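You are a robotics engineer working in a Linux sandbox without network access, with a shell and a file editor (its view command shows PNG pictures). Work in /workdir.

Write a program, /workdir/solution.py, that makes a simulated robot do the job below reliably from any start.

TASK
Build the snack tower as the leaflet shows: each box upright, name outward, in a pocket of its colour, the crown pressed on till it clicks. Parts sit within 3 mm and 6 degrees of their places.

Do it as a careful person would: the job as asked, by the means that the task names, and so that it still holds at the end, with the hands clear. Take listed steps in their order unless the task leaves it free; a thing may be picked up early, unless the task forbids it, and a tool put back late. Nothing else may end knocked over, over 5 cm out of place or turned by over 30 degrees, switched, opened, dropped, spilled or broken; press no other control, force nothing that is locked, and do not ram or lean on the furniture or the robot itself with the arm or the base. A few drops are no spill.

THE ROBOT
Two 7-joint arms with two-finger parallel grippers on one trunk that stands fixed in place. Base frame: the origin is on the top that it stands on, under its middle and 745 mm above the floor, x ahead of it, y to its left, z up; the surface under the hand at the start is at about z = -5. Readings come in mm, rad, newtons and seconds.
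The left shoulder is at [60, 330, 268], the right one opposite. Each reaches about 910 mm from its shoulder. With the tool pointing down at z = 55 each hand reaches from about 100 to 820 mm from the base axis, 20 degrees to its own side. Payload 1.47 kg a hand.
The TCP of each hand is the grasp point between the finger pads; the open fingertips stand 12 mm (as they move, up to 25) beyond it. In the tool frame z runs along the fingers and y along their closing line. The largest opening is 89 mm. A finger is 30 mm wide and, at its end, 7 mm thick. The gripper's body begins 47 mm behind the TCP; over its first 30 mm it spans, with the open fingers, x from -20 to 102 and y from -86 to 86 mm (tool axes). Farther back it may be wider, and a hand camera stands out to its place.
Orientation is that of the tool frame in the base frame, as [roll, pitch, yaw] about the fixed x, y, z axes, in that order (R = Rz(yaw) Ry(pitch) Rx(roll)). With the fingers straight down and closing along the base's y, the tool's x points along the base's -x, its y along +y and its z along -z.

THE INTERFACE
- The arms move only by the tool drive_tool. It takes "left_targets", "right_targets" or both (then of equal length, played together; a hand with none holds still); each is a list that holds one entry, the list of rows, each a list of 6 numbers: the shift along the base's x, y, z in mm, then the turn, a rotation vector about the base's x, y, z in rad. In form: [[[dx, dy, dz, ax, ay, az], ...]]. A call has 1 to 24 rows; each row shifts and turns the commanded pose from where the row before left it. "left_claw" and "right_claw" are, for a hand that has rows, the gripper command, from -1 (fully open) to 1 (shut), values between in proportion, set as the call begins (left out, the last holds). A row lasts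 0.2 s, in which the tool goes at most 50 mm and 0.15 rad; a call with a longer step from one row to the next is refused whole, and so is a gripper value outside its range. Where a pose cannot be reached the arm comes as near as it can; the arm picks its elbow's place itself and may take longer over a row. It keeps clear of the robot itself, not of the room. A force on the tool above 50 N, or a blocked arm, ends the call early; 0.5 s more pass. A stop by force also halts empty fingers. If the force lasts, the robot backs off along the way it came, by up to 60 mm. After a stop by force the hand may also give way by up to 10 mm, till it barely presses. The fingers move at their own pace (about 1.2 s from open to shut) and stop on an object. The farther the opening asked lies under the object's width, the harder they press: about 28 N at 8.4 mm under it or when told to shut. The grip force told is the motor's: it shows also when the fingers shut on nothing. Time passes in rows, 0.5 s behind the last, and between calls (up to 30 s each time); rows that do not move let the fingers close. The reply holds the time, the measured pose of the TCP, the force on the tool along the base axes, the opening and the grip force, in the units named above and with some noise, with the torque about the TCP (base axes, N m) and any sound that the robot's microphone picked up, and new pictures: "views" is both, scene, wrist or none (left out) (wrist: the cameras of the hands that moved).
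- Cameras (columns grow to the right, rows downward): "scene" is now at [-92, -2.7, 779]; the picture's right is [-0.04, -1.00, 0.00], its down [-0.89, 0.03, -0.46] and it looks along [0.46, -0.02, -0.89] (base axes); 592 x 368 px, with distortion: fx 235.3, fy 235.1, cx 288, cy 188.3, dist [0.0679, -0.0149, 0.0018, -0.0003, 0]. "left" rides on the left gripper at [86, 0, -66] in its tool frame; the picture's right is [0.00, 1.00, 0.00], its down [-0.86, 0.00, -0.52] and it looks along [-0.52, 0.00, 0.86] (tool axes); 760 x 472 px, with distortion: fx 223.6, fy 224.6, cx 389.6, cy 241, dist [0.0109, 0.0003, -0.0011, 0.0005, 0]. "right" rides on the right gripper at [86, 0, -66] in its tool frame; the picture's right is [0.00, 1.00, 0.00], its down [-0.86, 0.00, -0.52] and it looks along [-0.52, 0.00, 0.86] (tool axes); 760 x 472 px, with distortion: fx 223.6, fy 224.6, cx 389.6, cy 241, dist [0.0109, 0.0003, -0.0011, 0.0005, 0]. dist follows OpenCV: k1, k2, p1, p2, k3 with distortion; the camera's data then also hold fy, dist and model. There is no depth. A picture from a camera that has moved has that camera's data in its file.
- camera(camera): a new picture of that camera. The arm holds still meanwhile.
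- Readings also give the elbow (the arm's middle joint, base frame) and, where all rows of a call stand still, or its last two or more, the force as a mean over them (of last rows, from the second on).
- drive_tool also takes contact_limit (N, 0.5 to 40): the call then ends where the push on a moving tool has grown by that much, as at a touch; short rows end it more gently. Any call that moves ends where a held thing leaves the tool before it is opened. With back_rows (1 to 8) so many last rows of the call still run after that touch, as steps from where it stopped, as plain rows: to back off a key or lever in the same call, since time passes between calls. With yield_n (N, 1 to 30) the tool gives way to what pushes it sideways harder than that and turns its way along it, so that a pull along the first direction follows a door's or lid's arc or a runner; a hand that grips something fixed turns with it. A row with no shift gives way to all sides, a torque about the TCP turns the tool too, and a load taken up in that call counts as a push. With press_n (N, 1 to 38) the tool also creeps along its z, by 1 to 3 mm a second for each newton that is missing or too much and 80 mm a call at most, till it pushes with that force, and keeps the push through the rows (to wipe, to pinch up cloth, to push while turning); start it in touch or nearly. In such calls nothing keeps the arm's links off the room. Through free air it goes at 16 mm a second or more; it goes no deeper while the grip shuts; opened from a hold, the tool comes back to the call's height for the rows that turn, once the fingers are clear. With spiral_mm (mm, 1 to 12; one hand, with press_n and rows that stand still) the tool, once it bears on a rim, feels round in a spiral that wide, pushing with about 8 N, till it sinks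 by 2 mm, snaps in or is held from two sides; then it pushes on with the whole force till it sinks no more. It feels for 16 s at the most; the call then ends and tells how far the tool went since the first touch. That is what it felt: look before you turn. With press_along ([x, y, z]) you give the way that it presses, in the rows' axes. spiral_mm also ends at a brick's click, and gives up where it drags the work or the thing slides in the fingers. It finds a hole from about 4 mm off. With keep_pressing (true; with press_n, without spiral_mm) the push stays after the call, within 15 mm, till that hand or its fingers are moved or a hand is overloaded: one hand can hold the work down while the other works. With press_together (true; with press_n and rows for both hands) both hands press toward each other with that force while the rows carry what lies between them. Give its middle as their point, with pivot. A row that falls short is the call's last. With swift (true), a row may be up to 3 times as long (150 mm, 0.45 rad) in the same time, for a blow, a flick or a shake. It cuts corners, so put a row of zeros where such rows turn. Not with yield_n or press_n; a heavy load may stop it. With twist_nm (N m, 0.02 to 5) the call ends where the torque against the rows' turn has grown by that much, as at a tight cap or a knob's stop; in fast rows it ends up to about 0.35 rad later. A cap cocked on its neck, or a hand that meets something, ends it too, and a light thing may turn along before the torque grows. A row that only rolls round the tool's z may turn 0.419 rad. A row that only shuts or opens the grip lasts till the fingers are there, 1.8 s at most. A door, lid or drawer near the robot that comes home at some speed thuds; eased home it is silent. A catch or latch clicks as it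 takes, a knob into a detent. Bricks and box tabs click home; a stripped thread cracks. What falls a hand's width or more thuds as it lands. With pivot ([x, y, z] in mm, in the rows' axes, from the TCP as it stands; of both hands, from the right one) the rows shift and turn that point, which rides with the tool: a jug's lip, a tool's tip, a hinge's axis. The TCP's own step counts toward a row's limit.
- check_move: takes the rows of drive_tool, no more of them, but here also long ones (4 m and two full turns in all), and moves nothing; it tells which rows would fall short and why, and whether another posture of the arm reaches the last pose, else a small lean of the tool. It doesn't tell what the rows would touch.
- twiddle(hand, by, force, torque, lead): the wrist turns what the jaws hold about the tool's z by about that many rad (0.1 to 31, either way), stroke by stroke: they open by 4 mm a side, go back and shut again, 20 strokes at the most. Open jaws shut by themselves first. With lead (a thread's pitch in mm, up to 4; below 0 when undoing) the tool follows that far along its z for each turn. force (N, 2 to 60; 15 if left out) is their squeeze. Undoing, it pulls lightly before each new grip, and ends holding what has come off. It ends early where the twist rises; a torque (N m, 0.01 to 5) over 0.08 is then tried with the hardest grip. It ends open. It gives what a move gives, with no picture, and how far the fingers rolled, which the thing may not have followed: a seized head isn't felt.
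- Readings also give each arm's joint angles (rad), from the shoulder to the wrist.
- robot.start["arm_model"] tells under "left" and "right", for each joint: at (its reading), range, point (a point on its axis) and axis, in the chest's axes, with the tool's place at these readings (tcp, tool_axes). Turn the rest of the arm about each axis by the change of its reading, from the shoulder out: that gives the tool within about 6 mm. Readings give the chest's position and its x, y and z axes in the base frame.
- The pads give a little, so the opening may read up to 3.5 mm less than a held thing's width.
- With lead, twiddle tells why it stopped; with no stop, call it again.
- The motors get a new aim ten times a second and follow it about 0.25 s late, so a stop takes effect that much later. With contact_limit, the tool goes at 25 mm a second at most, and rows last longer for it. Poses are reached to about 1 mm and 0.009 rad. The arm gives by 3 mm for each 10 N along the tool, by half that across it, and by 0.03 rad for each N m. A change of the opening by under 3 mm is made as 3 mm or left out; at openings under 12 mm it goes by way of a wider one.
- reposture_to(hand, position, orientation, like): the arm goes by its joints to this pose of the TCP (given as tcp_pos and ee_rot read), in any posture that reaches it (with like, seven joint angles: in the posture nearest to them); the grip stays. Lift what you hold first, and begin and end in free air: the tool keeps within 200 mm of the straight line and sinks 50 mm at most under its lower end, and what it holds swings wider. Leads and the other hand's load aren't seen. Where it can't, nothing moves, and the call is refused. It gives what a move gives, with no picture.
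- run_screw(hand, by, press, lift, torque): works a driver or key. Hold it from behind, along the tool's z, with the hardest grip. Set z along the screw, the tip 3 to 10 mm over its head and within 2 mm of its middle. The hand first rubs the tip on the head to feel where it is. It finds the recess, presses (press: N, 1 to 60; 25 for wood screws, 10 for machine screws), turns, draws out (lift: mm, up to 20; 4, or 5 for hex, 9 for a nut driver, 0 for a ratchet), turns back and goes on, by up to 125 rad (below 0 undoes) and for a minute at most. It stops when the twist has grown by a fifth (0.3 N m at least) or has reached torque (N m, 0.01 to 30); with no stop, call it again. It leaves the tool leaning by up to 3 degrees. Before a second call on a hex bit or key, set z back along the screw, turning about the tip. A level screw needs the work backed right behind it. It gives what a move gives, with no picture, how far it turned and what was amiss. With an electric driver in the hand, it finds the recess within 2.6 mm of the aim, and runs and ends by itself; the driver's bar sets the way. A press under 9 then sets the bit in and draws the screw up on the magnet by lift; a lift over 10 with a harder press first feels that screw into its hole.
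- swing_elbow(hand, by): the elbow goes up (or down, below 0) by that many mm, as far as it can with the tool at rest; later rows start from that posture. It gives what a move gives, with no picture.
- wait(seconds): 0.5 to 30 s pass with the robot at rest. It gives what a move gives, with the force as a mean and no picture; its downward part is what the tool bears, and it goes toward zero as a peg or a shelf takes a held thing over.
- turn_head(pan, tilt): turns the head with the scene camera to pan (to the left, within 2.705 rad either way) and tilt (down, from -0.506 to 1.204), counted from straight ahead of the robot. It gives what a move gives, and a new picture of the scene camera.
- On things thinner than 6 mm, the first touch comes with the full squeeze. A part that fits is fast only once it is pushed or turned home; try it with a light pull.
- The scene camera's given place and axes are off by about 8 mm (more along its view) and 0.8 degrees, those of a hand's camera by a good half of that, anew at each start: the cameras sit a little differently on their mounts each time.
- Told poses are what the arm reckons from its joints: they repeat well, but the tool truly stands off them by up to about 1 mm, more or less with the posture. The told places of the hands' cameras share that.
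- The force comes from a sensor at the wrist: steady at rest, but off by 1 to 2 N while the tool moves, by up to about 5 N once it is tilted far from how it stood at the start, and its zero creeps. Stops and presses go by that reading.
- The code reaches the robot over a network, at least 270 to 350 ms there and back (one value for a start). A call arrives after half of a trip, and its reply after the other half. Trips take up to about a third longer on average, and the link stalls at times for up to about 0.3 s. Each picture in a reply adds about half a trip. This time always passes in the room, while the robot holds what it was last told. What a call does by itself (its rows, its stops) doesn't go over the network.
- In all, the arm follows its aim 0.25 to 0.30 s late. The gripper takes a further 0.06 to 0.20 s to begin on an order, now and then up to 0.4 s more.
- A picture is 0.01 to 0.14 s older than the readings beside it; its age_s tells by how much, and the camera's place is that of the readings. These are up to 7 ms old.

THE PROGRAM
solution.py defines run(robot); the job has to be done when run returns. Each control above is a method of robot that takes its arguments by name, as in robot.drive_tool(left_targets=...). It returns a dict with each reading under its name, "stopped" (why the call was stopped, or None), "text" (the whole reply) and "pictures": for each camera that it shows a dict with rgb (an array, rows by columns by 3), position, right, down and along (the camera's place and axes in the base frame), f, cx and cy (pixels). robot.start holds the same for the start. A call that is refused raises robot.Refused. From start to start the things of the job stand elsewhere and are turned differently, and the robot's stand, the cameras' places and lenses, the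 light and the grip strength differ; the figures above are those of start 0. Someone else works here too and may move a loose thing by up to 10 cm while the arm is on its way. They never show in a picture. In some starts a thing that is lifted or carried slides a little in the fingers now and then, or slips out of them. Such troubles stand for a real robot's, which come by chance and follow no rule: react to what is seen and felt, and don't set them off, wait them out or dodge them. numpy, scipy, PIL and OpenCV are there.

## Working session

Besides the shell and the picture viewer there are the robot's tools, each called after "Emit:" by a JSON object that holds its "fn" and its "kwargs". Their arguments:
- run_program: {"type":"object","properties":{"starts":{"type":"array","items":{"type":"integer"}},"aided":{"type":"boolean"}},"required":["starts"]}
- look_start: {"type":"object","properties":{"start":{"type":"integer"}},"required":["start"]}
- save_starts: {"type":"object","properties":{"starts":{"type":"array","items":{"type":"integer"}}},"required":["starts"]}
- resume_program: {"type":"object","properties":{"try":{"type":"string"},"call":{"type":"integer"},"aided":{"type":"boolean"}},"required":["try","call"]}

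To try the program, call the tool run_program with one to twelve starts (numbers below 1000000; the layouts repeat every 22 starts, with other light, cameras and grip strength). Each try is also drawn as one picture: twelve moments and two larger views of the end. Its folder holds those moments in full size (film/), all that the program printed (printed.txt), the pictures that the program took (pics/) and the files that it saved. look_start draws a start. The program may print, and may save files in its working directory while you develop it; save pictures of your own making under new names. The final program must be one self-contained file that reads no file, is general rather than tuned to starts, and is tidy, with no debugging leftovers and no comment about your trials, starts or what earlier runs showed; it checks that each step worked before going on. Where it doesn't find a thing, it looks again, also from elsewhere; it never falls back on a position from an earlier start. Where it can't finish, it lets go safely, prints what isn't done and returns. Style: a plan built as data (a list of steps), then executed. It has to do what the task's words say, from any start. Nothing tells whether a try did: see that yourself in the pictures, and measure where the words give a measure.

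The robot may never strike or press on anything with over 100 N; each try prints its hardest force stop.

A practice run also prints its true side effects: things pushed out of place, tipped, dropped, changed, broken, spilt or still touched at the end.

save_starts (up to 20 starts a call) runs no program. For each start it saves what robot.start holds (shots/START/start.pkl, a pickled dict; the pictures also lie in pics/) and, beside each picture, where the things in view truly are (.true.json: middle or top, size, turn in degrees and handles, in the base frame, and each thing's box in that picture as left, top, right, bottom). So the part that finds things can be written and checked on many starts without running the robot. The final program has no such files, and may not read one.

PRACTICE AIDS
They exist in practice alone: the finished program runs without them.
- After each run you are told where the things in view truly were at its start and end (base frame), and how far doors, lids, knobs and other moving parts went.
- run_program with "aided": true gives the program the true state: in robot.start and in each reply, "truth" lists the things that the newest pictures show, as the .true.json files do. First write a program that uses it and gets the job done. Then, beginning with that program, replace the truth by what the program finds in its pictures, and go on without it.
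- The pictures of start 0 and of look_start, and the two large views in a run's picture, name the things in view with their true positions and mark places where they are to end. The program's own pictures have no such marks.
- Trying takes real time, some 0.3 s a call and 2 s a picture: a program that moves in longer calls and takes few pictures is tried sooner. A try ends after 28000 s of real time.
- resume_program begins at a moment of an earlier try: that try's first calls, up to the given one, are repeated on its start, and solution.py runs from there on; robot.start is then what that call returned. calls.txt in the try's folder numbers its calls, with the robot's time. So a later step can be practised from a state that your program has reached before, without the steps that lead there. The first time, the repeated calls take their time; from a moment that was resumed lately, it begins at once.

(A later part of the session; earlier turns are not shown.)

View /tmp/a.png

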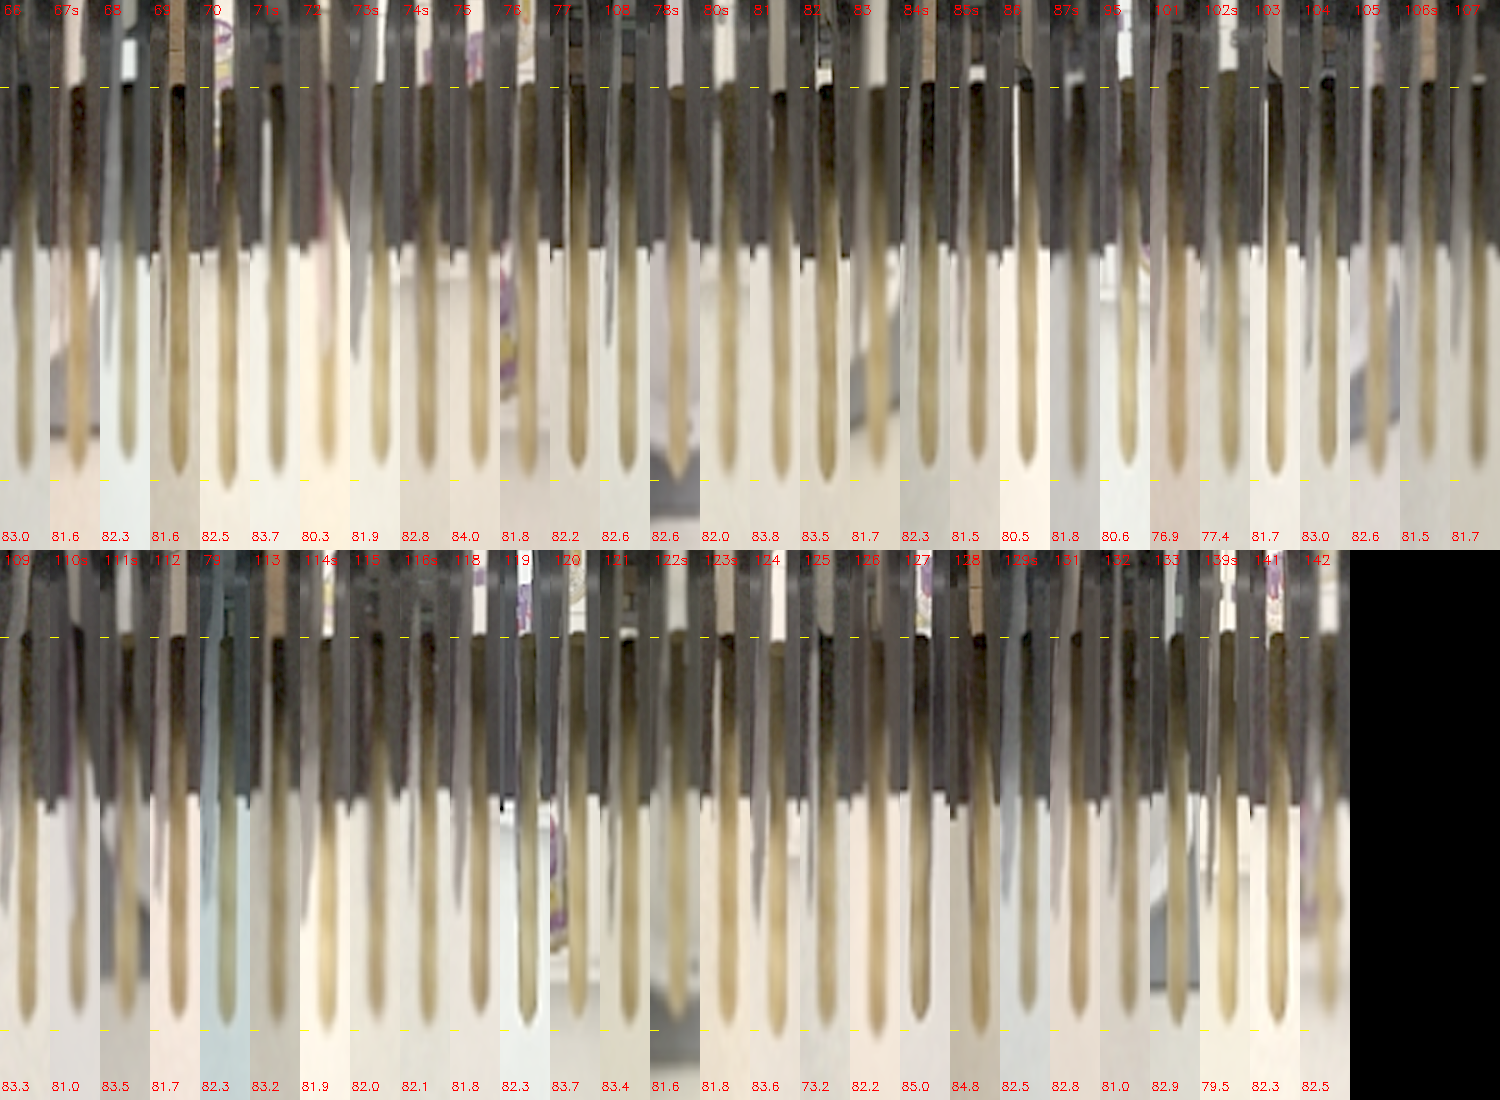

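```bash
cd /workdir && wc -l src/*.py && cat build.sh
```

```text
    18 src/00_head.py
    30 src/05_plan.py
    83 src/10_math.py
   288 src/20_shapes.py
   116 src/25_kinematics.py
   235 src/30_views.py
    59 src/35_calib.py
   112 src/37_colour.py
   143 src/40_kinds.py
    52 src/48_stereo.py
   427 src/50_scene.py
   339 src/60_planner.py
   159 src/70_arms.py
   420 src/80_builder.py
  2481 total
#!/bin/bash
cd /workdir; cat src/*.py > dev/sol.py
if [ "$1" = final ]; then cp dev/sol.py solution.py; elif [ -n "$1" ]; then cat dev/sol.py "$@" > solution.py; fi
```

```bash
cd /workdir && cat src/00_head.py src/05_plan.py && cat src/80_builder.py
```

```text
"""Builds the snack tower of the leaflet with the two arms and their hand cameras.

The job is the list PLAN.  For each step the part is found in the pictures, a grip is chosen
that works both where it stands and where it belongs, and the result is checked by sight.
Lengths are in mm, angles in rad and poses are 4x4 matrices.  A part's own frame has its
origin under its middle, z up and its front (name, bow, sign) towards -y.
"""
from collections import namedtuple
from contextlib import contextmanager, suppress
from copy import copy
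from functools import cached_property, lru_cache
from itertools import chain, product

import cv2
import numpy as np
from scipy.sparse.csgraph import dijkstra
from scipy.spatial import Delaunay, cKDTree
from scipy.spatial.transform import Rotation


# ---------------------------------------------------------------- the job

# A seat lies at a radius and height from the part named by "on", at each of the turns (degrees)
# from the front of the part named by "facing"; the part "sighted_by" shows where that is.
Step = namedtuple("Step", "action part on facing sighted_by radius height turns",
                  defaults=(None,) * 6)
Seat = namedtuple("Seat", "step turned")
QUARTERS = (0, 90, 180, 270)
PLAN = [
    Step("survey", "table"),
    Step("stand", "base"),
    Step("fit", "drum", "base", "base", "base", 0, 14, QUARTERS),
    Step("fit", "yellow box", "base", "base", "base", 68, 14, QUARTERS),
    Step("fit", "green box", "base", "base", "base", 68, 14, (45, 135, 225, 315)),
    Step("inspect", "base"),
    Step("fit", "large hoop", "base", "base", "base", 0, 30, (0,)),
    Step("centre", "large hoop"),
    Step("fit", "tier", "drum", "base", "base", 0, 79, QUARTERS),
    Step("fit", "purple box", "tier", "tier", "tier", 37, 5.7, QUARTERS),
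    Step("inspect", "tier"),
    Step("fit", "small hoop", "tier", "base", "tier", 0, 19.5, (0,)),
    Step("centre", "small hoop"),
    Step("fit", "crown", "tier", "base", "tier", 0, 72, QUARTERS),
    Step("press", "crown"),
    Step("fit", "topper", "crown", "base", "crown", 0, 14, (0,)),
    Step("centre", "topper"),
    Step("inspect", "crown"),
]


# ---------------------------------------------------------------- doing the job

SURVEY = [("left", 400, 330, 180), ("left", 330, 130, -140), ("left", 430, 40, -70),
          ("left", 400, 200, 25), ("right", 270, -610, 150), ("right", 450, -330, 180),
          ("right", 330, -130, 140), ("right", 450, -480, 20)]
ATTEMPTS = 20


class Builder:
    """Carries out the steps of the plan."""

    def __init__(self, robot):
        self.rig, self.scene = Rig(robot), Scene()
        self.planner = Planner(self.scene)
        self.done, self.surveys, self.origin, self.misjudged = [], 0, None, None

    # Moving about and looking

    def travel(self, arm, joints):
        """Takes an arm to a posture through free air, with the other arm out of the way."""
        if joints is not PARKED:
            self.park(arm.other)
        arm.withdraw()
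        hand = hand_balls(round(arm.gap))
        if arm.load:
            hand = np.r_[hand, carried_balls(arm.held, arm.load.shape.beads)]
        route = find_route(Space(self.scene, [arm.load]), arm.side, arm.joints, joints, hand,
                           robot_balls(arm.other.side, arm.other.joints))
        if route is None:
            raise OutOfReach(f"there is no clear way for the {arm.side} arm")
        try:
            for posture in route:
                arm.go(posture)
        except Blocked:
            self.scene.fence = self.scene.fence - 60
            for thing in self.scene.known([arm.load]):
                self.scene.fence_in(thing)
            raise

    def park(self, arm):
        if abs(arm.joints - PARKED).max() > 0.2:
            self.travel(arm, PARKED)

    def view_from(self, side, joints):
        arm = self.rig.arms[side]
        self.travel(arm, joints)
        if arm.gap < 88:
            arm.set_gap(89)
        return arm.look()

    def survey_views(self, paired):
        """Views of the whole table, each time from other angles."""
        views, aside = [], (0, 25, -25)[self.surveys % 3]
        self.surveys += 1
        for side, x, y, heading in SURVEY:
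            tool = frame((x, y, 320), turn(2, (heading + aside) * DEG) @ DOWN)
            joints = joints_for(side, tool)
            if joints is not None and Space(self.scene).room(robot_balls(side, joints)[3:]) > 10:
                with suppress(OutOfReach):
                    pair = [self.view_from(side, joints)]
                    if paired:
                        self.rig.arms[side].glide(tool @ frame(40 * Y))
                        pair.append(self.rig.arms[side].look())
                    views += pair
        return views

    def views_around(self, point, sides=SIDES):
        """Near views of a point from up to three sides."""
        views = []
        for heading in CHANCE.uniform(0, 2 * np.pi) + 2 * np.pi * spread(3, 1):
            for side, joints in self.planner.lookouts(point, heading, sides):
                with suppress(OutOfReach):
                    views.append(self.view_from(side, joints))
                    break
        return views

    def view_tower(self, part):
        """Finds the tower anew in views from all sides of one of its parts."""
        views = self.views_around(part.pose[:3, 3] + 30 * Z)
        self.scene.tower_in_doubt = not views or not self.scene.find_tower(views)
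        if self.scene.tower_in_doubt:
            raise Setback("the tower is not to be seen")
        return views

    def find(self, thing):
        """Looks for a thing around where it was last seen, then all over the table."""
        scene, thing.pose = self.scene, None
        if thing.last_place is not None:
            point = scene.ground_under(thing.last_place)
            scene.search(thing, self.views_around(point), scene.spots(point))
        if thing.pose is None:
            scene.search(thing, self.survey_views(False), scene.spots())
        if thing.pose is None:
            raise Setback(f"the {thing.name} is nowhere to be seen")

    # Handling the parts

    @contextmanager
    def visit(self, arm, station):
        """Brings the arm over a station; one that proves out of reach is not planned again."""
        try:
            self.travel(arm, station.joints)
            arm.check_reach(station.tool)
            arm.way_out = arm.tool
            yield
        except OutOfReach:
            self.planner.failures.append((arm.side, station.tool))
            raise

    def arm_for(self, move):
        if move is None:
            self.planner.failures.clear()
            raise Setback("no hand can get at the part")
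        return self.rig.arms[move.side]

    def approach(self, arm, move):
        """Looks at the thing twice on the way down to it; returns the tool's pose in the grip."""
        scene, thing, station = self.scene, move.source.thing, move.pick
        for is_last in (False, True):
            view = arm.look()
            if thing.seat:
                self.check_site(thing.seat, view)
            found = thing.seat or scene.track(thing, [view], facing=True)
            if not found:
                scene.forget(thing)
            if scene.review(view, [thing]) or not found:
                raise Setback("a part is no longer where it was")
            tool = thing.pose @ move.grip.tool
            if not is_near(tool, station.tool, 6, 10):
                setback = OutOfReach if self.misjudged is thing else Setback
                self.misjudged = thing
                raise setback(f"the {thing.name} stands otherwise than it did")
            if not is_last:
                heights = (carried(thing.pose, thing.shape.points) - tool[:3, 3]) @ station.way
                arm.glide(frame(np.clip(heights.max() + 30, 35, 60) * station.way) @ tool)
        return tool

    def take(self, arm, move):
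        """Closes the hand on a thing."""
        thing, grip, station = move.source.thing, move.grip, move.pick
        arm.set_gap(station.opening)
        with self.visit(arm, station):
            tool = self.approach(arm, move)
            if arm.feel(frame(-grip.dip * Z) @ tool, 5) and not is_near(arm.tool, tool, 3, 3):
                raise OutOfReach(f"the hand met something beside the {thing.name}")
            arm.way_out = frame(HOVER * station.way) @ tool
            arm.set_gap(grip.width - thing.kind.squeeze)
            if not arm.is_gripping() or not -6 < arm.gap - grip.width < 5 + grip.slack:
                arm.set_gap(station.opening)
                self.scene.forget(thing)
                raise OutOfReach(f"the hand missed the {thing.name}")
        offset = (inverse(arm.tool) @ tool)[:3, 3] * (1, 0, 1)
        held = inverse((grip.squared or grip).tool)
        arm.load, arm.held, self.origin = thing, frame(offset) @ held, tool @ held
        thing.parent, thing.seat, self.rig.clicked = None, None, False

    def sight(self, arm, site, station):
        """Sees how the load sits in the hand; returns the tool's pose that puts it at the site."""
        scene, thing, view = self.scene, arm.load, arm.look()
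        held, goal = scene.track_in_hand(thing, view, arm.held), site.pose
        arm.held = arm.held if held is None else held
        if site.seat:
            if held is None:
                raise OutOfReach(f"the {thing.name} is not to be made out in the hand")
            self.check_site(site.seat, view)
            goal = frame(thing.kind.slides * Z) @ scene.seat_pose(site.seat)
        tool = goal @ inverse(arm.held)
        if not is_near(tool, station.tool, 15, 20):
            raise Setback(f"the {thing.name} has shifted in the hand")
        return tool

    def check_site(self, seat, view):
        under = self.scene.the(seat.step.sighted_by)
        if not self.scene.track(under, [view], loose(1, 1, 1)):
            self.scene.tower_in_doubt = True
            raise OutOfReach(f"the {under.name} is no longer where it was")

    def sink(self, arm, tool):
        """Lowers the load from just above its seat; tells whether it went all the way in.

        A hoop that catches is not felt, but it is seen to swivel in the fingers.
        """
        thing, home = arm.load, tool[2, 3] + 5.5
        caught = arm.feel(frame((thing.kind.sinks - 5) * Z) @ tool, 1.2, 3)
        if "hoop" in thing.name and not caught:
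            arm.feel(frame(max(thing.kind.sinks - 14, 0) * Z) @ tool, 2, 3)
            held = self.scene.track_in_hand(thing, arm.look(), arm.held)
            caught = held is None or apart(held, arm.held)[1] > 3 * DEG
        if thing.kind.slides:
            return not caught and is_near(arm.tool, tool, 1.5, 2)
        if not caught:
            arm.feel(frame(-4 * Z) @ tool, 2, 4)
        is_pegged = thing.name in ("drum", "tier")
        if is_pegged and arm.tool[2, 3] > home:
            arm.feel(frame(-4 * Z) @ tool, 1.2, 10)
        if is_pegged and arm.tool[2, 3] > home:
            arm.drive([np.zeros(6)] * 3, press_n=8, spiral_mm=4, press_along=[0, 0, -1])
            if arm.tool[2, 3] > home:
                arm.drive([np.r_[8 * Z, 0, 0, 0]])
            arm.aim = arm.tool[:3, 3]
        return arm.tool[2, 3] < home

    def lower(self, arm, site, station):
        """Lowers the load until it rests; if it misses its seat, tries again close by.

        A pocket's edge can pass for that of a box, so each try starts from the first sighting.
        """
        thing = arm.load
        above = frame(((thing.kind.sinks if site.seat or thing.name == "topper" else 2) + 6) * Z)
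        tool, held = self.sight(arm, site, station), arm.held
        arm.feel(above @ tool, 5)
        for x, y, degrees in thing.kind.nudges:
            if "box" in thing.name:
                arm.held = held
            nudge = site.pose @ frame((x, y, 0), turn(2, degrees * DEG)) @ inverse(site.pose)
            tool = nudge @ self.sight(arm, site, station)
            if not is_near(frame(arm.aim, arm.tool[:3, :3]), above @ tool, 0.3, 0.5):
                arm.glide(frame(np.r_[tool[:2, 3], arm.aim[2]], tool[:3, :3]))
            if site.seat is None:
                arm.feel(frame(-4 * Z) @ tool, 2, 4)
            if site.seat is None or self.sink(arm, tool):
                return
            arm.glide(above @ tool)
        raise OutOfReach(f"the {thing.name} does not go down")

    def let_go(self, arm, site, station):
        """Opens the hand, draws it back and checks that the thing stands at the site."""
        scene, thing, arm.load = self.scene, arm.load, None
        scene.move(thing, arm.tool @ arm.held)
        arm.way_out = frame(arm.aim + HOVER * station.way, arm.tool[:3, :3])
        arm.set_gap(station.opening)
        arm.withdraw()
        view = arm.look()
        if site.seat:
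            self.check_site(site.seat, view)
        scene.move(thing, scene.seat_pose(site.seat) if site.seat else site.pose)
        is_hidden = site.seat and thing.kind.handles
        if not (is_hidden or self.rig.clicked or scene.track(thing, [view])):
            scene.forget(thing)
            raise Setback(f"the {thing.name} did not stay where it was put")
        if site.seat:
            scene.settle(thing, site.seat)

    def put(self, arm, site, station):
        with self.visit(arm, station):
            self.lower(arm, site, station)
        self.let_go(arm, site, station)

    def carry(self, move):
        arm = self.arm_for(move)
        if move.grip.width:
            self.take(arm, move)
            self.put(arm, move.goal, move.place)
        else:
            self.shove(arm, move)

    def shove(self, arm, move):
        """Pushes a thing along the table with shut fingers."""
        arm.set_gap(0)
        with self.visit(arm, move.pick):
            if arm.feel(self.approach(arm, move), 5):
                raise OutOfReach(f"the hand met something beside the {move.source.thing.name}")
            arm.feel(move.place.tool, 5)
            arm.way_out = frame(HOVER * move.place.way) @ arm.tool
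        self.find(move.source.thing)

    def slide(self, move, lift):
        """Moves a thing a short way, lifting it by so many mm only."""
        arm = self.arm_for(move)
        self.take(arm, move)
        tool = frame(arm.aim + lift * Z, arm.tool[:3, :3])
        arm.glide(tool)
        twist = twist_between(move.source.pose, move.goal.pose)
        for share in np.linspace(0, 1, int(length(twist[3:]) / 0.25) + 2)[1:]:
            arm.feel(nudged(move.source.pose, share * twist) @ inverse(move.source.pose) @ tool, 5)
        arm.feel(frame(-(lift + 3) * Z) @ arm.tool, 2, 8)
        self.let_go(arm, move.goal, move.place)

    def set_aside(self, arm):
        """Puts the load back where it came from, or else on a free spot, to be looked at anew."""
        thing, grips = arm.load, [Grip(inverse(arm.held), arm.gap + 2, 0)]
        thing.faced = False
        self.scene.move(thing, self.origin)
        origin, _ = self.planner.sites(thing, grips=grips)
        others = self.planner.free_sites(origin, [arm.side], self.origin[:3, 3], thing.kind.rests)
        for site in chain([origin], *others):
            if np.isfinite(site.least_costs[0]) and site.station(arm.side, 0):
                return self.put(arm, site, site.station(arm.side, 0))
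        raise Setback(f"there is no place to put the {thing.name} down")

    def empty_hands(self):
        for arm in self.rig.arms.values():
            arm.withdraw()
            if arm.load:
                self.set_aside(arm)

    def recover(self):
        """Empties the hands, finds what is missing and puts back what has left its seat."""
        self.empty_hands()
        if self.scene.tower_in_doubt:
            self.view_tower(self.scene.the("base"))
        for thing in self.scene.things:
            if thing.pose is None or not (thing.faced or thing.seat or thing.name == "base"):
                self.find(thing)
        for step in self.done:
            if step.action == "fit":
                self.fit(step)

    # The actions of the plan

    def survey(self, step):
        """Finds the parts and the clutter, and calibrates the cameras on the base."""
        scene, views = self.scene, self.survey_views(True)
        if not scene.read_survey(views):
            raise Setback(f"there is no base to be seen on the {step.part}")
        for side in SIDES[::-1]:
            views += self.views_around(scene.the("base").pose[:3, 3], [side])
        scene.refine(views)

    def stand(self, step):
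        """Slides the base clear of the robot if need be, and chooses its front."""
        move = self.planner.base_shift()
        if move:
            self.slide(move, 6)
        self.scene.move(self.scene.the(step.part), self.planner.base_front())

    def fit(self, step):
        """Brings all parts of a kind into their seats."""
        for _ in range(ATTEMPTS):
            things = [thing for thing in self.scene.named(step.part) if thing.seat is None]
            if not things:
                return
            things = [thing for thing in things if self.scene.is_on_tower(thing)] or things
            move = self.planner.next_move(things, self.scene.free_seats(step))
            if move is None:
                self.scene.forget(things[0])
            self.carry(move)
        raise Setback(f"the {step.part} does not come to sit right")

    def inspect(self, step):
        """Checks that a part, and those fitted to it, are in their seats."""
        part = self.scene.the(step.part)
        for thing in self.scene.check_seats(part, self.view_tower(part)):
            raise Setback(f"a {thing.name} is out of its seat")

    def centre(self, step):
        """Shifts a part that has play in its seat until it sits in the middle."""
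        thing = self.scene.the(step.part)
        for distance, degrees in ((1.8, 3.5), (2, 4), (2.3, 5), (2.7, 5.5)):
            self.inspect(step)
            source, _ = self.planner.sites(thing, grips=thing.kind.handles)
            goal = source.moved(self.scene.seat_pose(thing.seat), thing.seat)
            levelled = frame((goal.pose[2, 3] - thing.pose[2, 3]) * Z) @ thing.pose
            if is_near(levelled, goal.pose, distance, degrees):
                return
            self.slide(self.planner.best_move([(source, goal)]), 2.5)
        raise Setback(f"the {thing.name} does not stay in the middle")

    def press(self, step):
        """Presses on the part with shut fingers until it clicks."""
        thing = self.scene.the(step.part)
        top = thing.shape.points[:, 2].max()
        site, _ = self.planner.sites(thing, grips=grips_at(top * Z, ALL_ROUND, 0, depth=-4, most=0))
        if not self.rig.clicked:
            move = self.planner.best_move([(site, site)])
            arm = self.arm_for(move)
            arm.set_gap(0)
            with self.visit(arm, move.pick):
                arm.feel(frame(-8 * Z) @ self.approach(arm, move), 5)
                rest, touch = arm.reading("ft_force")[2], arm.reading("tcp_pos")
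                for _ in range(30):
                    drift, push = arm.reading("tcp_pos") - touch, arm.reading("ft_force")[2] - rest
                    if self.rig.clicked or push > 40 or length(drift) > 9:
                        break
                    arm.drive([np.r_[-0.5 * drift[:2], -1.3, 0, 0, 0]])
                arm.withdraw()
        if not self.rig.clicked:
            self.scene.tower_in_doubt = True
            raise Setback(f"the {thing.name} did not click")

    def do(self, step):
        """Carries out a step, mending setbacks; tells whether that worked."""
        for _ in range(ATTEMPTS):
            try:
                if self.done:
                    self.recover()
                getattr(self, step.action)(step)
                self.done.append(step)
                return True
            except Setback as setback:
                print(f"{step.action} {step.part}: {setback}")
        return False

    def retire(self):
        """Sets down whatever is still held and takes the hands away."""
        for _ in range(3):
            with suppress(Exception):
                self.empty_hands()
        for arm in self.rig.arms.values():
            with suppress(Exception):
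                if arm.load:
                    arm.load, arm.way_out = None, arm.tool
                    arm.feel(frame((self.scene.table + 30 - arm.aim[2]) * Z) @ arm.tool, 5, 3)
                    arm.set_gap(arm.gap + 14)
                self.park(arm)


def run(robot):
    builder = Builder(robot)
    try:
        for step in PLAN:
            if not builder.do(step):
                break
    except Exception as error:
        print(f"Stopped by an error: {error!r}")
    builder.retire()
    undone = [f"{step.action} {step.part}" for step in PLAN[len(builder.done):]]
    print("Not done: " + ", ".join(undone) if undone else "The tower is built.")
```

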